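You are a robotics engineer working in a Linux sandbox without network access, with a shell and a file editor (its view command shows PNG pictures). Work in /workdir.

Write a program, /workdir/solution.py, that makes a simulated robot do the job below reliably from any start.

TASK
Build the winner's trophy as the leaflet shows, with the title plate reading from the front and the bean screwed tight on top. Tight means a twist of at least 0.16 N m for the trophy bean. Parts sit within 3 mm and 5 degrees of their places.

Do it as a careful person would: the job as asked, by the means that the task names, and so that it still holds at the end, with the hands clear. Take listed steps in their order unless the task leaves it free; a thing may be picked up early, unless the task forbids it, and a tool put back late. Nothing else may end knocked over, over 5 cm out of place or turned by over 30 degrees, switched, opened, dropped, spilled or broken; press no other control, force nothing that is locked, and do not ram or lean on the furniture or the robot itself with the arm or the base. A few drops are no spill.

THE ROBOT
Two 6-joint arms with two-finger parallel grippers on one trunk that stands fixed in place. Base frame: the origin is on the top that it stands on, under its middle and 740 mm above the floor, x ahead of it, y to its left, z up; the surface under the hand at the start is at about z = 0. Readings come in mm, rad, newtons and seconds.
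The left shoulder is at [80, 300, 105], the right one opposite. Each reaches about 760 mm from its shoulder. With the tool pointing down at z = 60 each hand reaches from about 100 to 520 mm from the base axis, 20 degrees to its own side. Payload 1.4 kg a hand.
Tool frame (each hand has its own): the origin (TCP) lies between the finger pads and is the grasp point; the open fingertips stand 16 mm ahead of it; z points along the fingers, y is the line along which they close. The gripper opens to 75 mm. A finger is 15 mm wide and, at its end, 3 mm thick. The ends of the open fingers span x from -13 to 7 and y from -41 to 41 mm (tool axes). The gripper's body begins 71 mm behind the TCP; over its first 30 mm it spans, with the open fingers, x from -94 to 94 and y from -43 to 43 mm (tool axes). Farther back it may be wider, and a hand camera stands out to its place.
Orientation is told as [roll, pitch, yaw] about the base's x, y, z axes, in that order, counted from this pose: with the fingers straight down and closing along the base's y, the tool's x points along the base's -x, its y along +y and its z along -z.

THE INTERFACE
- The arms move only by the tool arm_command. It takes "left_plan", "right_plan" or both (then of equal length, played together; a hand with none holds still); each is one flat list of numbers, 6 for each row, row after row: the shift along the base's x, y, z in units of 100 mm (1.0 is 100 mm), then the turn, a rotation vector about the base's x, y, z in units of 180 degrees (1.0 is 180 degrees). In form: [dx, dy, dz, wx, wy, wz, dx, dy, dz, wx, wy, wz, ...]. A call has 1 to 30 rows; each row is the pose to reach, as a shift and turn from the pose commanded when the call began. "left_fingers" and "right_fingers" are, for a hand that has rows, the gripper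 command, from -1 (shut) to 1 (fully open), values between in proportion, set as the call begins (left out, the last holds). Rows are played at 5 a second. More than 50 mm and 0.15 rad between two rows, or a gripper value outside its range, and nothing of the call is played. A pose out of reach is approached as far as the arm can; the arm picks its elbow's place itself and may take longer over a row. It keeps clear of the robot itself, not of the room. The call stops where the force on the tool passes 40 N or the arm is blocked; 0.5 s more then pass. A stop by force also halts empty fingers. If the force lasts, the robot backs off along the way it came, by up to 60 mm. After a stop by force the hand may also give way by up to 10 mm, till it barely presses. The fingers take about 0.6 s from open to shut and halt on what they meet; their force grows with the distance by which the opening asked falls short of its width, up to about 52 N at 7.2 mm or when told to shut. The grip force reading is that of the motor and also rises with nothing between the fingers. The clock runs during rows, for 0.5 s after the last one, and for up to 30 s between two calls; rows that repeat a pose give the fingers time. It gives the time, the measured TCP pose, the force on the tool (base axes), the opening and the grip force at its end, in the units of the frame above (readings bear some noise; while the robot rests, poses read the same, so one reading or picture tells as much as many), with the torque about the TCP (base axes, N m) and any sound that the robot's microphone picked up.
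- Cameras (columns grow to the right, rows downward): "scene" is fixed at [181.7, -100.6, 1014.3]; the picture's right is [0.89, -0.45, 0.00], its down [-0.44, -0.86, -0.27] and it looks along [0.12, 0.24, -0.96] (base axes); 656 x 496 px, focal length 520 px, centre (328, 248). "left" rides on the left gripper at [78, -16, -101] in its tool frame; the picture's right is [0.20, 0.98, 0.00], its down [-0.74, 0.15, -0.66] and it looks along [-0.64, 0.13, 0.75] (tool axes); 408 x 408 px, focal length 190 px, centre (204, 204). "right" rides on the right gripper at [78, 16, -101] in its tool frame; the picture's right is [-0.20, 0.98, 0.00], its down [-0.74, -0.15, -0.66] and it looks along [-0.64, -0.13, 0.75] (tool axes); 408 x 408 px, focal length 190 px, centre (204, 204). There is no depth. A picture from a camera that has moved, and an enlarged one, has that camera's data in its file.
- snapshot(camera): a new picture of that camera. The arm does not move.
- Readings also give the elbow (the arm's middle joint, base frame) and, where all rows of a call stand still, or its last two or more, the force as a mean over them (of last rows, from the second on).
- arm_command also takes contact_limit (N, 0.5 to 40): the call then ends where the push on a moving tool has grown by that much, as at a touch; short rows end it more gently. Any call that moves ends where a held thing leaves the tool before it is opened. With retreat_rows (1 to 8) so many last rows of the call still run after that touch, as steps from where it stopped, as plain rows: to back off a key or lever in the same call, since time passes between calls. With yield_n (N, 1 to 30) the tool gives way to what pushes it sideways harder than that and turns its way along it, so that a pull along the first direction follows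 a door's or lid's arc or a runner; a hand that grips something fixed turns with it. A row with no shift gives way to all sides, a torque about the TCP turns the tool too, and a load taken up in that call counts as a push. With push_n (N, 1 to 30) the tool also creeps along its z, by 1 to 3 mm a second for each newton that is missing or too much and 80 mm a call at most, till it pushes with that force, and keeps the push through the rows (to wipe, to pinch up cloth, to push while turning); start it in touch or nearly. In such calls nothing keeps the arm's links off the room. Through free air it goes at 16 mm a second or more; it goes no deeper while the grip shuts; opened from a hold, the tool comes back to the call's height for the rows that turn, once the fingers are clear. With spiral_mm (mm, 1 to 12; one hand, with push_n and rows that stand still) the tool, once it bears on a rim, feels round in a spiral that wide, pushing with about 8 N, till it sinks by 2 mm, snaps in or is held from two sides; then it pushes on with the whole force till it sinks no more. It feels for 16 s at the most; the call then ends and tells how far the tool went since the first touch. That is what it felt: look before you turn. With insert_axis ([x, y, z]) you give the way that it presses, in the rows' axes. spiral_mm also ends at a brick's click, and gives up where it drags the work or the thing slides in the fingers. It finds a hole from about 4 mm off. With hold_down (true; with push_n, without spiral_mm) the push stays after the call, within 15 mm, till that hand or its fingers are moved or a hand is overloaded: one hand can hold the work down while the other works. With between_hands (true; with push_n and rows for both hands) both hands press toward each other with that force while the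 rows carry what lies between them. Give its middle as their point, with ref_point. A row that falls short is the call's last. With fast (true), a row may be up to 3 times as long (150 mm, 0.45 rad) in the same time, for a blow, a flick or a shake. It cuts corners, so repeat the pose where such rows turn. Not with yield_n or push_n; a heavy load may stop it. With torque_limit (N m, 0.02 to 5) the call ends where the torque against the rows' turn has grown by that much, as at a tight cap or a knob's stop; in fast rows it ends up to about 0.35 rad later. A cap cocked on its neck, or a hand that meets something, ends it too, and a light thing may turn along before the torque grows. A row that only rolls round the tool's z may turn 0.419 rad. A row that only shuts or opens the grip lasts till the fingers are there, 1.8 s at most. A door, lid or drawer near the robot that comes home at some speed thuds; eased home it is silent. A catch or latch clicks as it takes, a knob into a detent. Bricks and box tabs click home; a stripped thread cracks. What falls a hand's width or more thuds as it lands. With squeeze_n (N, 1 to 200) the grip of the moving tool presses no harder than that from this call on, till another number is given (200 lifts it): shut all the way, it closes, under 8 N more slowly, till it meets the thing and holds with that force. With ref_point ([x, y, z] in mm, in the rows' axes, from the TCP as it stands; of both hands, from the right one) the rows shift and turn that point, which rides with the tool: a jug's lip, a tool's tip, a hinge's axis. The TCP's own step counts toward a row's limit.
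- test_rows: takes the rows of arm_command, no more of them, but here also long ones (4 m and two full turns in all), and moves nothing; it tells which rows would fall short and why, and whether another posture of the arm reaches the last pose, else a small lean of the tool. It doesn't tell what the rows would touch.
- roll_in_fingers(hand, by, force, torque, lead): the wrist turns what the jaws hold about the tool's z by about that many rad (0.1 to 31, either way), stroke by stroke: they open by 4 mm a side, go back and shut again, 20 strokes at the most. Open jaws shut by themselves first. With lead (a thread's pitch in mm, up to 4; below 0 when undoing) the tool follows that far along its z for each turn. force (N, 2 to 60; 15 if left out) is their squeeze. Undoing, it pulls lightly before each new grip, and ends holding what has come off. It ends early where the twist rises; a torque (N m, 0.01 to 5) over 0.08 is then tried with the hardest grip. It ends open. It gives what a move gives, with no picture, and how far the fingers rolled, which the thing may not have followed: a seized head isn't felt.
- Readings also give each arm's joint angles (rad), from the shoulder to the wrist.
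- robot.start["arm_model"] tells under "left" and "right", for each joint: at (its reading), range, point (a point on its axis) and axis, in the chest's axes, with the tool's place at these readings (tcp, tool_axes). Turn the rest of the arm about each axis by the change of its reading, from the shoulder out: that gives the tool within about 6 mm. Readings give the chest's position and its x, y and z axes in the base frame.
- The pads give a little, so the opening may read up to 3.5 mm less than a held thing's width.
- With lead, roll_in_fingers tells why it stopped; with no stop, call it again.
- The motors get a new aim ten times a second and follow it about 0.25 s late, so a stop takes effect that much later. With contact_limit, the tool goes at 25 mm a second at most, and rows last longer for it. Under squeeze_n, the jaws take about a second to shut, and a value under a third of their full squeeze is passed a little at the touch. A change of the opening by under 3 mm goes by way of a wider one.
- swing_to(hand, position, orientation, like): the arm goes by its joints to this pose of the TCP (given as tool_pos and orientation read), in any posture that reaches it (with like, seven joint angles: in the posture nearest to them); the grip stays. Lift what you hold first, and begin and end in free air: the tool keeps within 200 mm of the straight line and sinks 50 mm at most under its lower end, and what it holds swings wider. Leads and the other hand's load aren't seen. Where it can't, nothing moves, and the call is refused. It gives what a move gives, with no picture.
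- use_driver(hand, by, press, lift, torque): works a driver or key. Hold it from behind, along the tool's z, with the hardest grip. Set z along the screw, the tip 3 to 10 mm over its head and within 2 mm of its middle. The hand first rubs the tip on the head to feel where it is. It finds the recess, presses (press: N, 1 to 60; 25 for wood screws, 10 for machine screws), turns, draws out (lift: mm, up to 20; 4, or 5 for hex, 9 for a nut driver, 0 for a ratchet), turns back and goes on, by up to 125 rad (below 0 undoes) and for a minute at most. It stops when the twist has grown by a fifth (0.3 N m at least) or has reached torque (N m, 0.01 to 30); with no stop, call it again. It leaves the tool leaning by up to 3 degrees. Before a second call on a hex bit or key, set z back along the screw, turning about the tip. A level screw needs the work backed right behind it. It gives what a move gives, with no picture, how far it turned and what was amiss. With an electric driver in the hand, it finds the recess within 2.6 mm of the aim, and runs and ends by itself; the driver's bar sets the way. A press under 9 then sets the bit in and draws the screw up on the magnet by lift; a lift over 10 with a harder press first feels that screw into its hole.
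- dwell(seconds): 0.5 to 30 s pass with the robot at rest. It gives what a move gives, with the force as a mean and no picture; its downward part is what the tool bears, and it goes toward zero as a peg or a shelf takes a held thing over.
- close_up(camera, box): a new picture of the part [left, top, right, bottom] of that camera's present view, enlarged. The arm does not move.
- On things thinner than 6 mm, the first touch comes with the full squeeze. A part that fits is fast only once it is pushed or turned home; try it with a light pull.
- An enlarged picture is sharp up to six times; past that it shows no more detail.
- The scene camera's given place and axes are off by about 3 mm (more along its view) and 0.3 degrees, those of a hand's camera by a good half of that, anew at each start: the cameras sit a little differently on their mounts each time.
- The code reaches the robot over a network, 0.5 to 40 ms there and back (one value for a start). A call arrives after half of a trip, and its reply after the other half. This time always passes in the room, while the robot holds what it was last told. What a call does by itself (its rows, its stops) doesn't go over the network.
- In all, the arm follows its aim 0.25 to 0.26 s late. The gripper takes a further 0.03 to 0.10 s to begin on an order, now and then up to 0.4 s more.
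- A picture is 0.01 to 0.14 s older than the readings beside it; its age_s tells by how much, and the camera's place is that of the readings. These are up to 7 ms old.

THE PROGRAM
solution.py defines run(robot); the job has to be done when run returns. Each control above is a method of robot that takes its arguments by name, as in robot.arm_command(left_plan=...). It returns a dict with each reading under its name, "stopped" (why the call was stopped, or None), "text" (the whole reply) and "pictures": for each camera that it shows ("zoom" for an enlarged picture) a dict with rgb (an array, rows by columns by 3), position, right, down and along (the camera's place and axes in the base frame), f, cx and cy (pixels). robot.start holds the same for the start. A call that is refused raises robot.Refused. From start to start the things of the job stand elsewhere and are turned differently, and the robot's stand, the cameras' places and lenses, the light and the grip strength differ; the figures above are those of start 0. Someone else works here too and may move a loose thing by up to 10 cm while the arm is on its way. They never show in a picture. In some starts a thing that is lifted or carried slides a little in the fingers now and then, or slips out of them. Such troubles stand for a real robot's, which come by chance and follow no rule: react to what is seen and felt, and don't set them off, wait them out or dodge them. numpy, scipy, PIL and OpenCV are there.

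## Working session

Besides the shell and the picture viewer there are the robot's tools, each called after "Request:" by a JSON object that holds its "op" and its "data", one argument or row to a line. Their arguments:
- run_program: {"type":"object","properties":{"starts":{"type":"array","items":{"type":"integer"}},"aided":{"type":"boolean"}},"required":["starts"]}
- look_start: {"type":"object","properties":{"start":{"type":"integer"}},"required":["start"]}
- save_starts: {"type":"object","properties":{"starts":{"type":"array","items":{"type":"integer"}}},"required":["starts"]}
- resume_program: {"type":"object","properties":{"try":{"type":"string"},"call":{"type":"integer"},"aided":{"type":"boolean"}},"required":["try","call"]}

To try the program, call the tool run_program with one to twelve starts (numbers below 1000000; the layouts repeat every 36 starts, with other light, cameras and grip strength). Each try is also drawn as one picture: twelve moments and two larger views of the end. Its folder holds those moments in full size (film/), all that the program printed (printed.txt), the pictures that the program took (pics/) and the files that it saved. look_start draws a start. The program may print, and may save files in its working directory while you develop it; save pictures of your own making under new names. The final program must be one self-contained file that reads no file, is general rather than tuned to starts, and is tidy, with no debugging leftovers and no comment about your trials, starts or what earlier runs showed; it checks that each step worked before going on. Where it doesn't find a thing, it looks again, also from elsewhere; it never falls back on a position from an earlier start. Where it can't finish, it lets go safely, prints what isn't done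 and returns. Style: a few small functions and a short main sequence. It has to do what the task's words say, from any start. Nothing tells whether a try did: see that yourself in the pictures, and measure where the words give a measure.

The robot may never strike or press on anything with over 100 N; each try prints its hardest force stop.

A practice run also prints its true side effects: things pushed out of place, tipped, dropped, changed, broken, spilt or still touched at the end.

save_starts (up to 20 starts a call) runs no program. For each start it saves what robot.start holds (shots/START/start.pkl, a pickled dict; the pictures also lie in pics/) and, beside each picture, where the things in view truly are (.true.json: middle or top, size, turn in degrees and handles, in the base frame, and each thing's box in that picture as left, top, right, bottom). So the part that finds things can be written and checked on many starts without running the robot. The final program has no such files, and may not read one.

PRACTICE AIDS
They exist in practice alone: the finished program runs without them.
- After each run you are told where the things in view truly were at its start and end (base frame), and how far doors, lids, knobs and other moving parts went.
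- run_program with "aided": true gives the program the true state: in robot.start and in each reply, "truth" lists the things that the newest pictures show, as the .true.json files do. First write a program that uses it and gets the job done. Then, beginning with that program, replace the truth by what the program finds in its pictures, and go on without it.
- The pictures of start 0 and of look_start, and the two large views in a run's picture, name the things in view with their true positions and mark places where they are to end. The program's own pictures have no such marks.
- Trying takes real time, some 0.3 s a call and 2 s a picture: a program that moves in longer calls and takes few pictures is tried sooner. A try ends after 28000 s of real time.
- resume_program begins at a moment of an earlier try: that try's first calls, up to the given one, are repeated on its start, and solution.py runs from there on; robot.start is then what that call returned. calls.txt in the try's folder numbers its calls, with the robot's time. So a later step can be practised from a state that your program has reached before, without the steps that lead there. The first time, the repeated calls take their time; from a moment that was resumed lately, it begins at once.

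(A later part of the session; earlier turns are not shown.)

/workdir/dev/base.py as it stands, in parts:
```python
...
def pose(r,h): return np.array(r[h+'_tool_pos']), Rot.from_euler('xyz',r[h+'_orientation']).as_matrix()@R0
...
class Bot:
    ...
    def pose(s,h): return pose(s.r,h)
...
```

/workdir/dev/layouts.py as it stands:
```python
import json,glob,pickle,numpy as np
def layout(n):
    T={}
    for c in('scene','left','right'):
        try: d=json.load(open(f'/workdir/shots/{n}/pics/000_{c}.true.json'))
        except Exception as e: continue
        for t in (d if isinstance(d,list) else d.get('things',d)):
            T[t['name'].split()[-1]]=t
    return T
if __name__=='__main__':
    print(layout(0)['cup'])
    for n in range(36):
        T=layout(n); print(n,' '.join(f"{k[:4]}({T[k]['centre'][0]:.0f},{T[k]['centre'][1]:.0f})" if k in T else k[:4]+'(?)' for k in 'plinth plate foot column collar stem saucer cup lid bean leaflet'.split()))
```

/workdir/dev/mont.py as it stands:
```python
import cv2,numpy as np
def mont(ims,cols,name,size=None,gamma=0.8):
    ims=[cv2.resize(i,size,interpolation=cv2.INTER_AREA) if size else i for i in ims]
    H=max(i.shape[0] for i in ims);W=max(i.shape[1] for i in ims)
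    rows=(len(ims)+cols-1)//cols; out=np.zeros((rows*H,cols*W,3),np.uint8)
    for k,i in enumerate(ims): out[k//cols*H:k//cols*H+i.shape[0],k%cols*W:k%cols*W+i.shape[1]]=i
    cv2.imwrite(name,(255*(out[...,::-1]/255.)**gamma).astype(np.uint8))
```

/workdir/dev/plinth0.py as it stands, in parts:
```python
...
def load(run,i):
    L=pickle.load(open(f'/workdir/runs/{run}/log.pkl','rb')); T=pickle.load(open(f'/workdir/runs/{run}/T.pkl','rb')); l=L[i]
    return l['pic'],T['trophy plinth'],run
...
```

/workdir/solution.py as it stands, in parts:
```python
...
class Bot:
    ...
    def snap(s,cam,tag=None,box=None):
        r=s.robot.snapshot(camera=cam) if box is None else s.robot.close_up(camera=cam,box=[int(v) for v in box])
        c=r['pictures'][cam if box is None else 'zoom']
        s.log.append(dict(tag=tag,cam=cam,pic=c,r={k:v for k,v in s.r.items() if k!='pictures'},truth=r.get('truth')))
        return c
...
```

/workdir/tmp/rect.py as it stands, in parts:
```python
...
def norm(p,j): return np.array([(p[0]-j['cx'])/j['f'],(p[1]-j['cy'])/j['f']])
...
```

Request:
{"op": "run_program", "data": {
  "starts": [3]
}}

```text
start 3: the program ran to its end; ended at 58 s after 77 calls; force stops 0; side effects: none; picture: runs/011_start3/film.png
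truly, at the start (base frame, mm): title plate middle [308.0, 39.0, 26.0], turned -123.0 degrees; trophy foot middle [378.0, -636.0, 9.0], turned -132.0 degrees; trophy column middle [391.0, -12.0, 17.0], turned 107.0 degrees; trophy collar middle [408.0, -465.0, 6.0], turned 53.0 degrees; trophy stem middle [440.0, 225.0, 10.0], turned 95.0 degrees; trophy saucer middle [128.0, -173.0, 10.0], turned -106.0 degrees; trophy cup middle [125.0, 58.0, 19.0], turned 123.0 degrees; trophy lid middle [268.0, -334.0, 9.0], turned -112.0 degrees; trophy bean middle [479.0, -324.0, 29.0], turned 44.0 degrees; trophy plinth middle [290.0, -150.0, 105.0], turned -90.0 degrees; plate rest middle [308.0, 39.0, 9.0], turned -123.0 degrees; leaflet middle [643.0, -96.0, 133.0], turned -90.0 degrees
truly, at the end (base frame, mm): title plate middle [308.0, 39.0, 26.0], turned -123.0 degrees; trophy foot middle [378.0, -636.0, 9.0], turned -132.0 degrees; trophy column middle [391.0, -12.0, 17.0], turned 107.0 degrees; trophy collar middle [408.0, -465.0, 6.0], turned 53.0 degrees; trophy stem middle [440.0, 225.0, 10.0], turned 95.0 degrees; trophy saucer middle [128.0, -173.0, 10.0], turned -106.0 degrees; trophy lid middle [268.0, -334.0, 9.0], turned -112.0 degrees; trophy bean middle [479.0, -324.0, 29.0], turned 44.0 degrees; trophy plinth middle [290.0, -150.0, 105.0], turned -90.0 degrees; plate rest middle [308.0, 39.0, 9.0], turned -123.0 degrees; leaflet middle [643.0, -96.0, 133.0], turned -90.0 degrees
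```

```bash
cd /workdir; cat > tmp/v.py <<'E'
import sys; sys.path.insert(0,'dev')
from base import *
from mont import mont
L=pickle.load(open('runs/011_start3/log.pkl','rb'))
Z=[l for l in L if l['tag'] in('side','tip','back','front')][1::2]
ims=[cv2.resize(l['pic']['rgb'][::-1,::-1],(500,500),interpolation=cv2.INTER_CUBIC) for l in Z]
for l in Z: p,R=pose(l['r'],'left'); print(l['tag'],R.T@(l['pic']['position']-p),l['pic']['f'],l['r']['left_opening'])
mont(ims,4,'tmp/a.png',gamma=.55)
E
python3 tmp/v.py
```

```text
tip [  77.76  -15.98 -100.62] 1141.8 75.0
tip [  77.74  -16.05 -100.62] 1109.2 38.0
tip [  77.74  -16.35 -100.42] 1093.6 0.0
tip [  77.49 -573.72 -100.33] 1063.6 74.6
tip [  77.39 -573.62 -100.33] 1078.4 74.6
tip [  77.39 -573.52 -100.33] 1093.6 74.6
side [   0.56 -565.13  -49.94] 739.5 74.6
side [  -1.03 -564.37  -49.59] 739.5 25.8
tip [-101.75 -171.86  362.88] 626.2 74.8
tip [-101.91 -171.61  363.  ] 631.3 25.8
back [-563.24   30.62  -42.27] 687.1 75.0
back [-563.7    32.01  -43.67] 687.1 26.4
front [564.2  -41.89 -50.93] 739.5 75.0
front [564.2  -41.89 -50.93] 739.5 26.6
```

View /workdir/tmp/a.png

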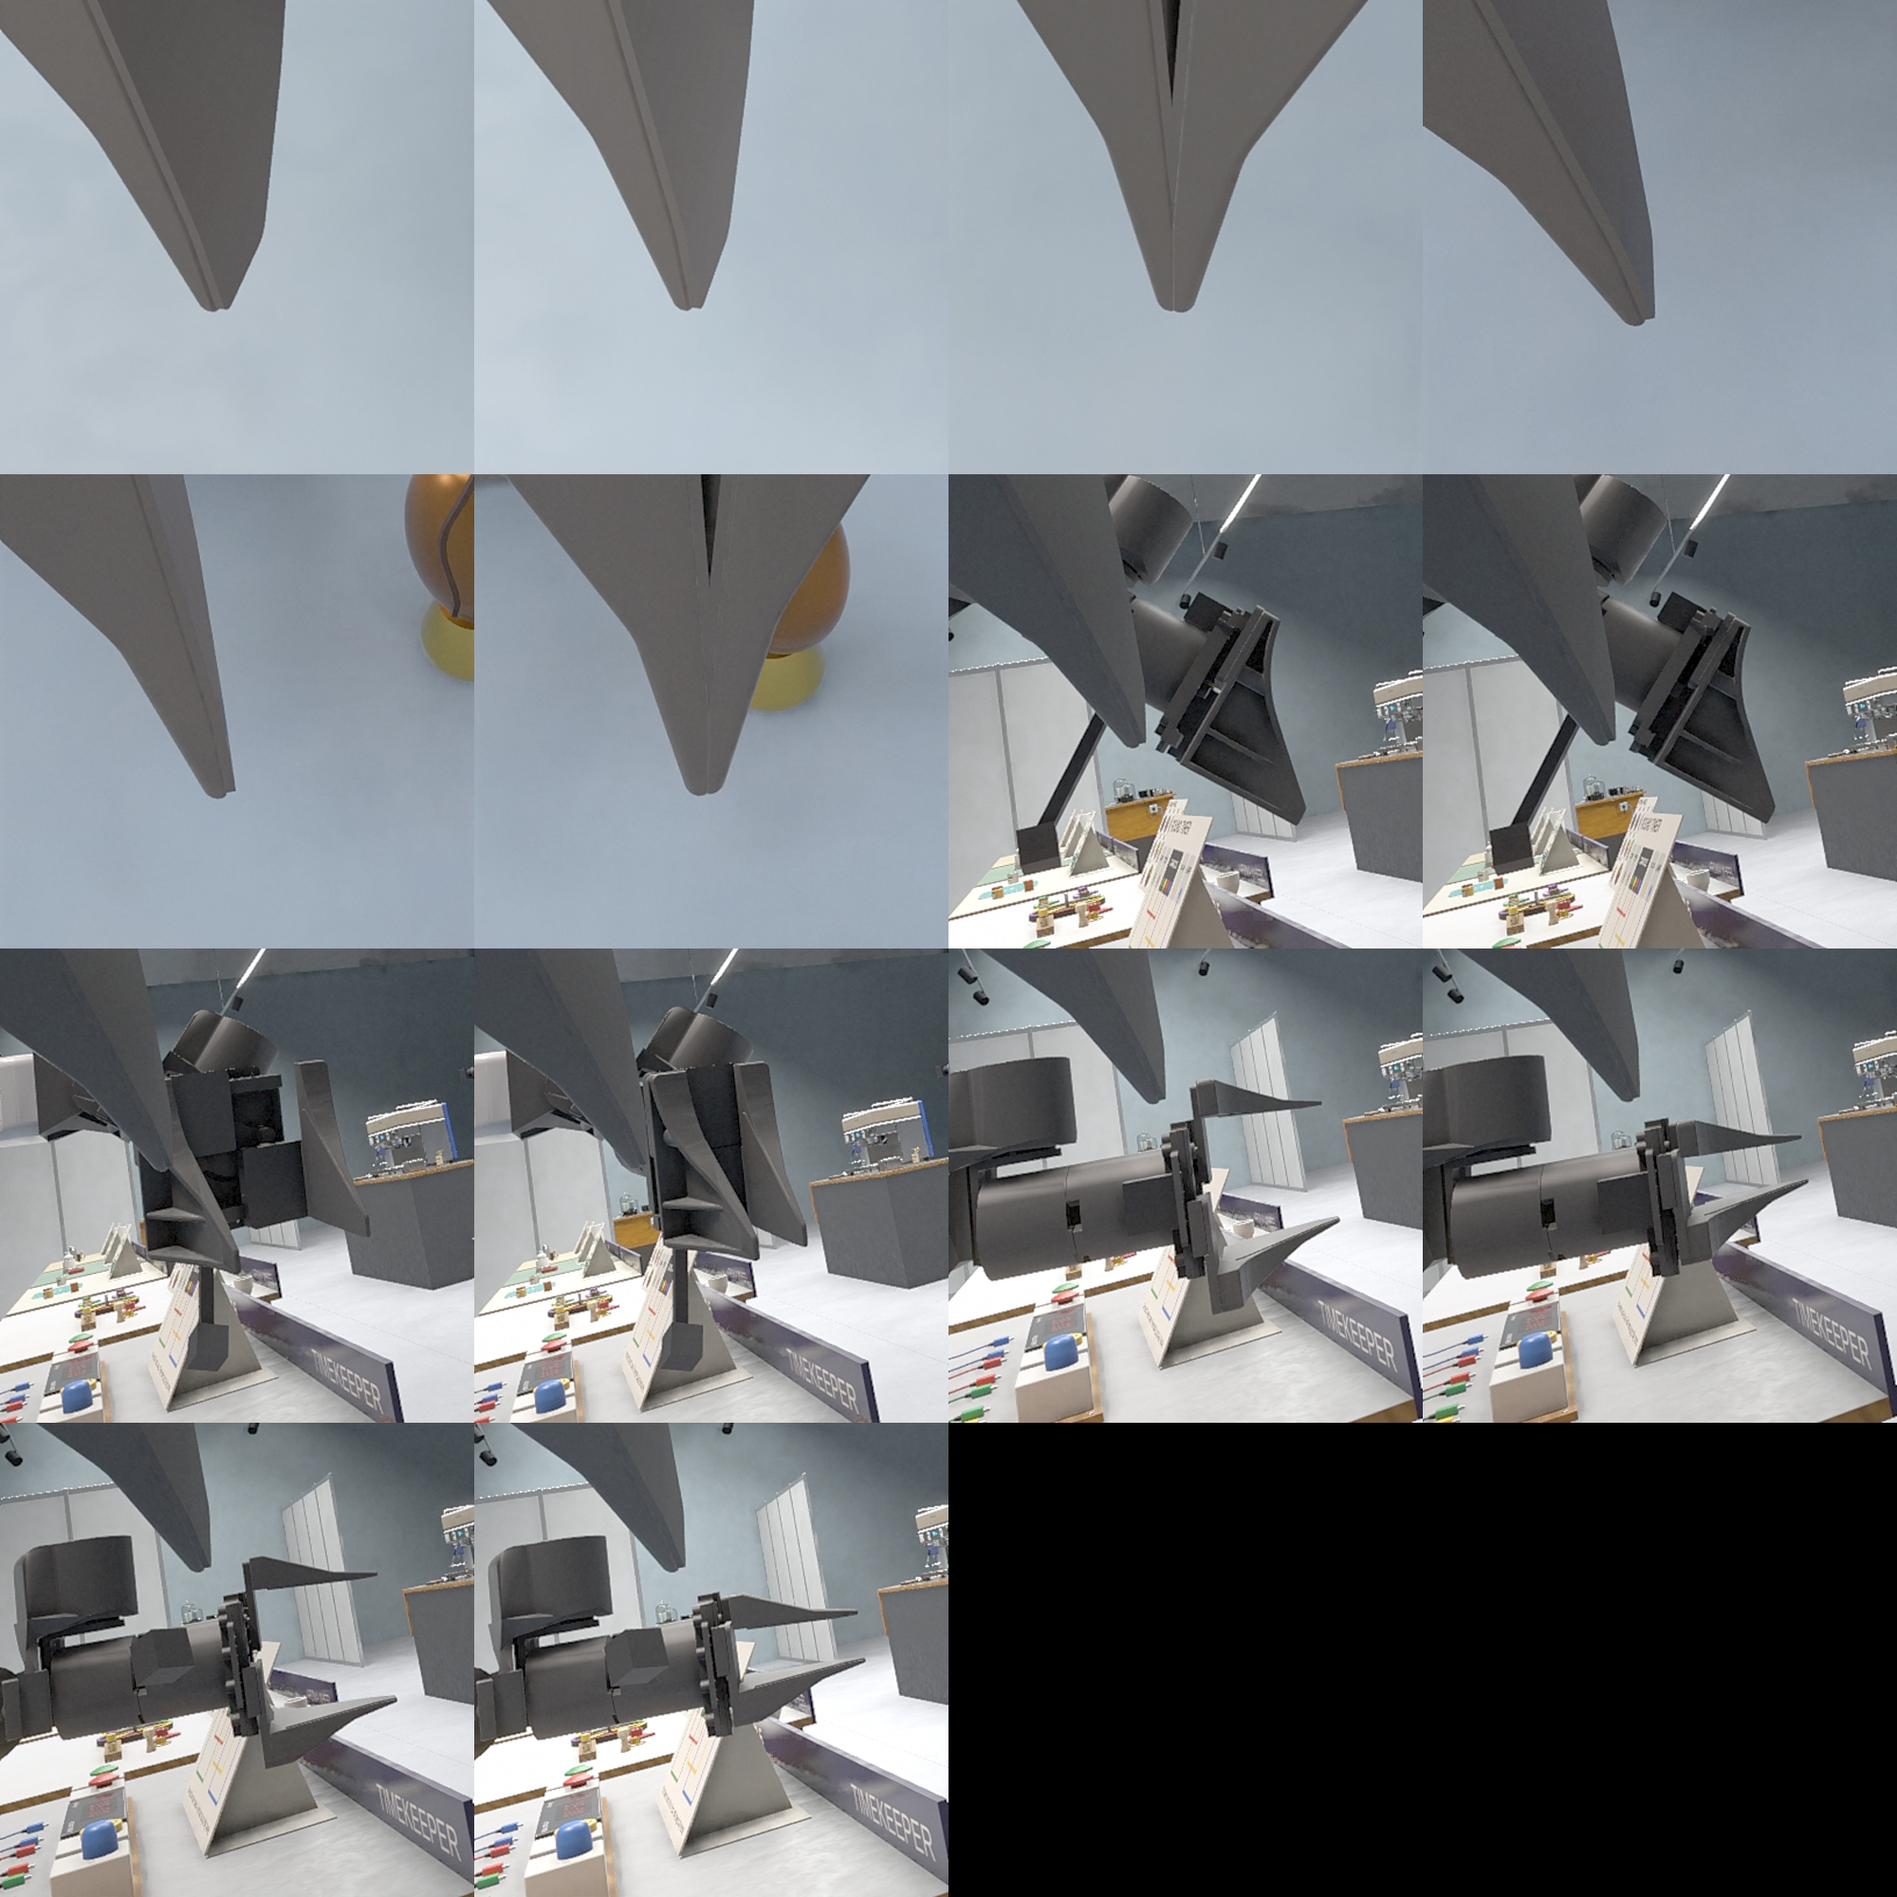

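```bash
mkdir -p /workdir/src; cd /workdir/src; cat > a_geometry.py <<'E'
"""Builds the winner's trophy: the plate into its slot, seven parts onto the rod, the bean on top.

One Kalman filter holds the places of all things together with the errors of the arms and
cameras. Outlines fitted to the pictures feed it, and every move is aimed through it.
Units are mm and rad, poses are 4 x 4 matrices.
"""
import itertools
from math import acos, asin, atan2, hypot, pi, radians

import cv2
import numpy as np
from numpy.linalg import inv, norm
from scipy.ndimage import gaussian_filter1d
from scipy.spatial import ConvexHull
from scipy.spatial.transform import Rotation

# ---------------------------------------------------------------- geometry

X, Y, Z = np.eye(3)


def pose(shift=(0, 0, 0), turn=(0, 0, 0)):
    result = np.eye(4)
    result[:3, :3] = cv2.Rodrigues(np.array(turn, float))[0]
    result[:3, 3] = shift
    return result


def turn_of(frame):
    return Rotation.from_matrix(frame[:3, :3]).as_rotvec()


def yaw_of(frame):
    return atan2(frame[1, 0], frame[0, 0])


def wrap(angle):
    return (angle + pi) % (2 * pi) - pi


def carry(frame, points):
    return np.asarray(points) @ frame[:3, :3].T + frame[:3, 3]


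def raised(frame, height):
    return pose(height * Z) @ frame


def adjoint(frame):
    """Maps a small shift and turn in this frame to the same motion in the base frame."""
    axes, (x, y, z) = frame[:3, :3], frame[:3, 3]
    result = np.kron(np.eye(2), axes)
    result[:3, 3:] = np.array([[0, -z, y], [z, 0, -x], [-y, x, 0]]) @ axes
    return result


def between(start, end, step=30.0, angle=0.1):
    """Poses along the straight way from start (left out) to end."""
    shift, turn = end[:3, 3] - start[:3, 3], turn_of(inv(start) @ end)
    count = int(max(norm(shift) / step, norm(turn) / angle)) + 1
    return [pose(shift * t) @ start @ pose(turn=turn * t) for t in np.arange(1, count + 1) / count]


class Solid:
    """A convex body: its corners, its faces and a ball around it."""

    def __init__(self, points):
        hull = ConvexHull(points)
        self.points = points[hull.vertices]
        self.faces = np.unique(hull.equations.round(5), axis=0)
        self.middle = (points.min(0) + points.max(0)) / 2
        self.radius = norm(points - self.middle, axis=1).max()

    def heights(self, points):
        return points @ self.faces[:, :3].T + self.faces[:, 3]

    def blocks(self, eye, points, margin):
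        """Which of the sight lines from the eye to the points pass through this body."""
        near, far = self.heights(eye) - margin, self.heights(points) - margin
        share = near / (near - far + 1e-9)
        enter = np.where(near > 0, np.where(far < 0, share, 2), 0).max(1)
        return enter < np.where((near <= 0) & (far > 0), share, 1).min(1)


def ring(radius, z, x=0.0, flat=1.0, count=48):
    angle = np.arange(count) * 2 * pi / count
    return np.c_[x + radius * np.cos(angle), flat * radius * np.sin(angle), np.full(count, z)]


def lathe(*profile, **options):
    return Solid(np.vstack([ring(radius, z, **options) for radius, z in profile]))


def corners(xs, ys, zs):
    return np.array(list(itertools.product(xs, ys, zs)), float)


def block(*spans):
    return Solid(corners(*spans))


def clearance(movers, fixed, enough=40.0):
    """A lower bound of the distance between two lists of (solid, frame), told up to `enough`."""
    if not movers or not fixed:
        return enough
    balls = [np.array([[*carry(f, s.middle), s.radius] for s, f in group]) for group in (movers, fixed)]
    apart = norm(balls[0][:, None, :3] - balls[1][:, :3], axis=2) - balls[0][:, 3:] - balls[1][:, 3]
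    for i, j in np.argwhere(apart < enough):
        (a, frame_a), (b, frame_b) = movers[i], fixed[j]
        relative = inv(frame_a) @ frame_b
        gap = b.heights(carry(inv(relative), a.points)).min(0).max()
        if gap < enough:
            enough = min(enough, max(gap, a.heights(carry(relative, b.points)).min(0).max()))
    return enough


E
cat > b_shapes.py <<'E'
# ---------------------------------------------------------------- the things

ROD_X, ROD_TOP, PLINTH_TOP, SLOT_X = 12.0, 211.0, 42.0, -50.0
ORDER = ["foot", "column", "collar", "stem", "saucer", "cup", "lid"]
HEIGHT = dict(foot=18, column=34, collar=12, stem=20, saucer=20, cup=38, lid=17, bean=58, plate=36)
SOLIDS = dict(
    plinth=[block((-65, 65), (-58, 58), (0.5, PLINTH_TOP)), block((-56, -44), (-50, 50), (42, 51)),
            lathe((3.8, 42), (3.8, 189), x=ROD_X), lathe((4, 189), (4, 209.5), (3, ROD_TOP), x=ROD_X)],
    foot=[lathe((27.8, 0), (27.8, 9.5), (17, 18))],
    column=[lathe((14.5, 0), (16.5, 8.5), (17, 17), (16.5, 25.5), (14.5, 34))],
    collar=[lathe((19, 0), (21, 2), (21, 10), (19, 12))],
    stem=[lathe((13, 0), (13, 19), (12, 20))],
    saucer=[lathe((15, 0), (42, 9.5), (42, 12.5)), lathe((14, 12.5), (14, 20))],
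    cup=[lathe((16, 0), (27, 13.5), (29, 38)), block((29, 49), (-2.5, 2.5), (12, 33))],
    lid=[lathe((29, 0), (29, 3), (12, 7)), lathe((12, 7), (12, 17))],
    bean=[lathe((11.5, 0), (8.3, 14)),
          lathe(*[(15.5 * np.cos(t), 34 + 23.5 * np.sin(t)) for t in np.linspace(-1, 1.5, 11)], flat=0.7, count=32)],
    plate=[block((-1.5, 1.5), (-45, 45), (0, 36))],
    rest=[block((-22, 22), (-52, 52), (0, 17))],
    leaflet=[Solid(np.vstack([corners((-96, 96), (-210, 210), (0,)), corners((57,), (-210, 210), (265,))]))],
    stand=[lathe((58, 0), (58, 22), count=16), lathe((22, 0), (22, 900), count=8)])
RIMS = dict(plinth=[corners((-56, -44), (-50, 50), (51,))], foot=[ring(17, 18)], column=[ring(14.5, 34)],
            collar=[ring(21, 10.3)], cup=[ring(29, 38)], plate=[], rest=[corners((-22, 22), (-52, 52), (17,))])

E
cat > c_arms.py <<'E'
# ---------------------------------------------------------------- the arms

SIDE = dict(left=1, right=-1)
OTHER = dict(left="right", right="left")
DOWN = pose(turn=pi * Y)
AXES = (Z, Y, Y, Y, Z, X)
STEPS = [pose(), pose(20 * X), pose(264 * Z, -pi / 2 * Y), pose((245, 0, 60)), pose(74 * X), pose()]
FLANGE = pose(turn=pi / 2 * Y) @ pose((44, 0, 166.3))
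LOW = np.array([-2.58, -1.536, 0.035, -1.536, -1.45, -2.06])
HIGH = np.array([2.58, 2.06, 3.054, 1.536, 1.45, 2.06])
PLAY = np.array([3.5, 7, 8, 8, 7, 6]) / 1000
# Spreads of an arm's errors: joint zeros, sag, place of its base, of its tool, and a passing remainder.
ARM_SPREAD = np.r_[[0.035] * 6, [0.02] * 3, [7] * 3, [0.017] * 3, [5] * 3, [0.017] * 3, [1] * 3, [0.004] * 3]
LINKS = [[lathe((48, -105), (48, 45), count=12)], [block((-38, 38), (-45, 45), (-35, 300))],
         [Solid(np.vstack([corners((-35, 60), (-45, 45), (-35, 95)), corners((280,), (-38, 38), (25, 95))]))],
         [block((-30, 108), (-36, 36), (-34, 85))], [], []]
PALM = [block((-96, 6), (-43, 43), (-97, -70)), lathe((34, -215), (34, -97), x=-44, count=12),
        block((-94, -70), (-15, 15), (-125, -95))]
TIP = [(16, 0, 2.5), (9, -7, 3.2), (-13, -22, 6)]
ROOT = [(-13, -22, 6), (-55, -55, 25), (-70, -55, 25)]
SPUR = [(-42, -45, 8), (-56, -96, 14), (-70, -96, 14)]


def finger_piece(sections, side):
    """From (z, x of the slanting edge, thickness), with the pad in the plane y = 0."""
    return Solid(np.vstack([corners((x, 7), (0, side * thick), (z,)) for z, x, thick in sections]))


FINGERS = {side: [finger_piece(piece, side) for piece in (TIP, ROOT, SPUR)] for side in (1, -1)}
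LENSES = {hand: [block((68, 100), (-17 * side - 16, -17 * side + 16), (-124, -96)),
                 block((-15, 80), (-24, 24), (-128, -113))] for hand, side in SIDE.items()}


def chain(hand, joints, base=np.eye(4)):
    """The frames of the six links and of the tool."""
    frames = [pose((60, 300 * SIDE[hand], 105)) @ base]
    for step, axis, angle in zip(STEPS, AXES, joints):
        frames.append(frames[-1] @ step @ pose(turn=axis * angle))
    return frames[1:] + [frames[-1] @ FLANGE]


def joints_for(hand, tool):
    """The joint angles at which the readings give this tool pose, or None."""
    wrist = tool @ inv(FLANGE)
    x, y, z = wrist[:3, 3] - (60, 300 * SIDE[hand], 105)
    swing = atan2(y, x)
    axes = pose(turn=-swing * Z) @ wrist
    pitch = atan2(-axes[2, 0], axes[0, 0])
    out, up = hypot(x, y) - 20 - 74 * np.cos(pitch), z + 74 * np.sin(pitch)
    span, forearm = hypot(out, up), hypot(245, 60)
    if not 15 < span < 264 + forearm - 3:
        return None
    shoulder = atan2(out, up) - acos((264 ** 2 + span ** 2 - forearm ** 2) / (528 * span))
    elbow = pi - acos((264 ** 2 + forearm ** 2 - span ** 2) / (528 * forearm)) + atan2(60, 245)
    return np.array([swing, shoulder, elbow, pitch - shoulder - elbow + pi / 2,
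                     asin(np.clip(axes[1, 0], -1, 1)), atan2(-axes[1, 2], axes[1, 1])])


def true_chain(hand, joints, errors):
    """The chain with the arm's errors, and the load on the three joints that sag."""
    frames = chain(hand, joints)
    reach = [frame[:2, 3] @ frames[0][:2, 0] for frame in frames]
    load = [np.dot([0, 0, 1.4, 0.7, 0.7, 0.4, 0.3], np.subtract(reach, reach[1])) / 800,
            np.dot([0, 0, 0, 0.7, 0.7, 0.4, 0.3], np.subtract(reach, reach[2])) / 500,
            np.dot([0, 0, 0, 0, 0.5, 0.1, 0.3], np.subtract(reach, reach[3])) / 100]
    frames = chain(hand, joints + errors[:6] + np.r_[0, errors[6:9] * load, 0, 0], pose(errors[9:12], errors[12:15]))
    frames[6] = frames[6] @ pose(*(errors[15:21] + errors[21:]).reshape(2, 3))
    return frames, load


def hand_bodies(hand, tool, opening):
    fingers = [(piece, tool @ pose(side * opening / 2 * Y)) for side in FINGERS for piece in FINGERS[side]]
    return fingers + [(solid, tool) for solid in PALM + LENSES[hand]]


def link_bodies(frames):
    return [(solid, frame) for solids, frame in zip(LINKS, frames) for solid in solids]


def pointing(heading, tilt):
    """The tool closing level, with its fingers tilted from straight down toward the heading."""
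    return pose(turn=heading * Z) @ pose(turn=-tilt * Y) @ DOWN


E
cat > d_world.py <<'E'
# ---------------------------------------------------------------- what is known of the world

def spread(shift, turn):
    """Six standard deviations from mm and degrees, each one number or three."""
    return np.r_[np.ones(3) * shift, np.radians(np.ones(3) * turn)]


def tool_reading(reply, hand):
    frame = pose(reply[hand + "_tool_pos"], Rotation.from_euler("xyz", reply[hand + "_orientation"]).as_rotvec())
    return frame @ DOWN


def camera_reading(picture):
    frame = pose(picture["position"])
    frame[:3, :3] = Rotation.from_matrix(np.c_[picture["right"], picture["down"], picture["along"]]).as_matrix()
    return frame


class World:
    """A tree of frames (hands, cameras, things) whose errors one Kalman filter estimates."""

    def __init__(self, start):
        self.state, self.cov = np.zeros(0), np.zeros((0, 0))
        self.slots, self.tree, self.joints, self.opening = {}, {}, {}, {}
        self.renew("outline", [0.0])
        for hand in SIDE:
            self.renew(hand, ARM_SPREAD)
            mount = inv(tool_reading(start, hand)) @ camera_reading(start["pictures"][hand])
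            self.put(hand + " camera", hand, mount, spread(1.8, 0.2))
        self.put("scene camera", None, camera_reading(start["pictures"]["scene"]), spread((3, 3, 8), 0.3))
        self.put("stand", None, pose(), spread(0, 0))
        self.read(start)

    def renew(self, name, deviations):
        """Forgets the estimate of a node's error."""
        if name not in self.slots:
            self.slots[name] = len(self.state) + np.arange(len(deviations))
            self.state, self.cov = np.pad(self.state, (0, len(deviations))), np.pad(self.cov, (0, len(deviations)))
        slots = self.slots[name]
        self.state[slots] = self.cov[slots] = self.cov[:, slots] = 0
        self.loosen(name, deviations)

    def loosen(self, name, deviations):
        self.cov[self.slots[name], self.slots[name]] += np.square(deviations)

    def put(self, name, parent, place, deviations):
        self.tree[name] = parent, place
        self.renew(name, deviations)

    def hand_over(self, name, parent, deviations):
        """Leaves a thing where it is, but lets it move with another parent from now on."""
        self.put(name, parent, inv(self.frame(parent)) @ self.frame(name), deviations)

    def read(self, reply):
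        """Takes in the readings; an arm's passing error fades as the arm moves on."""
        for hand in SIDE:
            joints = joints_for(hand, tool_reading(reply, hand))
            if joints is None:
                joints = self.joints[hand]
            moved = norm(joints - self.joints.get(hand, joints))
            if moved > 0.004:
                slots, keep = self.slots[hand][21:], np.exp(-moved / 0.8)
                self.state[slots] *= keep
                self.cov[slots] *= keep
                self.cov[:, slots] *= keep
                self.cov[slots, slots] += (1 - keep ** 2) * ARM_SPREAD[21:] ** 2
            self.joints[hand], self.opening[hand] = joints, reply[hand + "_opening"]

    def links(self, hand, joints=None):
        return true_chain(hand, self.joints[hand] if joints is None else joints, self.state[self.slots[hand]])[0]

    def frame(self, name):
        if name is None:
            return np.eye(4)
        if name in SIDE:
            return self.links(name)[6]
        parent, place = self.tree[name]
        return self.frame(parent) @ place @ pose(*self.state[self.slots[name]].reshape(2, 3))

    def jacobian(self, name):
        """How the frame moves with each error, as a motion in the base frame."""
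        result = np.zeros((6, len(self.state)))
        if name in SIDE:
            frames, load = true_chain(name, self.joints[name], self.state[self.slots[name]])
            hinges = np.array([adjoint(frame)[:, 3:] @ axis for frame, axis in zip(frames, AXES)]).T
            base, tool = adjoint(pose(frames[0][:3, 3])), adjoint(frames[6])
            result[:, self.slots[name]] = np.hstack([hinges, hinges[:, 1:4] * load, base, tool, tool])
        elif name is not None:
            result = self.jacobian(self.tree[name][0])
            result[:, self.slots[name]] = adjoint(self.frame(name))
        return result

    def doubt(self, name, other, point):
        """The covariance of a point of one frame as seen from another."""
        motion = adjoint(pose(-point))[:3] @ (self.jacobian(name) - self.jacobian(other))
        return motion @ self.cov @ motion.T

    def solve(self, hand, tool, margin=0.03):
        """The joint readings that truly bring the tool to this pose, or None."""
        aim = tool
        for _ in range(4):
            joints = joints_for(hand, aim)
            if joints is None:
                return None
            aim = tool @ inv(self.links(hand, joints)[6]) @ aim
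        return joints if (joints > LOW + margin).all() and (joints < HIGH - margin).all() else None

    def things(self, parent=...):
        return [name for name in SOLIDS if name in self.tree and parent in (..., self.tree[name][0])]

    def bodies(self, names):
        result = []
        for name in names:
            if name in SIDE:
                frames = self.links(name)
                result += hand_bodies(name, frames[6], self.opening[name]) + link_bodies(frames)
            else:
                frame = self.frame(name)
                result += [(solid, frame) for solid in SOLIDS[name]]
        return result


E
cat > /workdir/dev/build.sh <<'E'
#!/bin/bash
# usage: build.sh [extra dev files]; writes lib.py (sources only) and solution.py
cd /workdir; cat src/[a-z]_*.py > dev/lib.py; cat dev/lib.py "$@" > solution.py
E
chmod +x /workdir/dev/build.sh; /workdir/dev/build.sh; cd /workdir; cat > tmp/v.py <<'E'
import sys,pickle; sys.path.insert(0,'dev')
from lib import *
from mont import mont
from layouts import layout
def put_truth(w,T,sp=spread((1,1,.1),(.1,.1,1))):
    for n,t in T.items():
        yaw=radians(t['yaw']+(90 if n in('plinth','plate','rest','leaflet') else 0)); F=pose([*t['centre'][:2],8 if n=='plate' else 0],yaw*Z)
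        w.put(n,None,F@pose(-10*X) if n=='cup' else F,sp)
def wire(im,pic,C,bodies,col=(0,255,0)):
    for s,f in bodies:
        P=carry(inv(C)@f,s.points)
        if P[:,2].min()<5: continue
        u=P[:,:2]/P[:,2:]*pic['f']+[pic['cx'],pic['cy']]
        cv2.polylines(im,[(cv2.convexHull(u.astype(np.float32))*16-8).astype(np.int32)],True,col,1,cv2.LINE_AA,4)
if __name__=='__main__':
  ims=[]
  for n in (0,18,9,26):
    s=pickle.load(open(f'shots/{n}/start.pkl','rb')); w=World(s); put_truth(w,layout(n)); pic=s['pictures']['scene']; im=pic['rgb'].copy()
    wire(im,pic,w.frame('scene camera'),w.bodies(w.things()+['left','right'])); ims.append(im)
    print(w.joints['left'],s['left_joint angles'],w.frame('left')[:3,3],s['left_tool_pos'])
  mont(ims,2,'tmp/a.png')
E
cp tmp/v.py dev/util.py; python3 tmp/v.py
```

```text
[-0.0092731   0.43839736  1.32672882  1.38733277 -0.01014512 -0.01327298] [0.009, 0.438, 0.0, 1.328, 1.386, 1.56, 0.012] [397.4 294.6 115.8] [397.4, 294.6, 115.8]
[-0.00928188  0.43928767  1.28920702  1.4169648  -0.01005224 -0.01328244] [0.009, 0.44, 0.0, 1.29, 1.415, 1.56, 0.012] [398.7 294.6 124.6] [398.7, 294.6, 124.6]
[-0.00750602  0.43785187  1.32439655  1.38623114 -0.00908684 -0.01250623] [0.009, 0.438, 0.0, 1.325, 1.386, 1.562, 0.012] [398.2 295.4 116.4] [398.2, 295.4, 116.4]
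[-0.00928097  0.43692263  1.32935261  1.38018416 -0.01006552 -0.01328147] [0.009, 0.436, 0.0, 1.33, 1.381, 1.56, 0.012] [398.5 294.6 115.4] [398.5, 294.6, 115.4]
```

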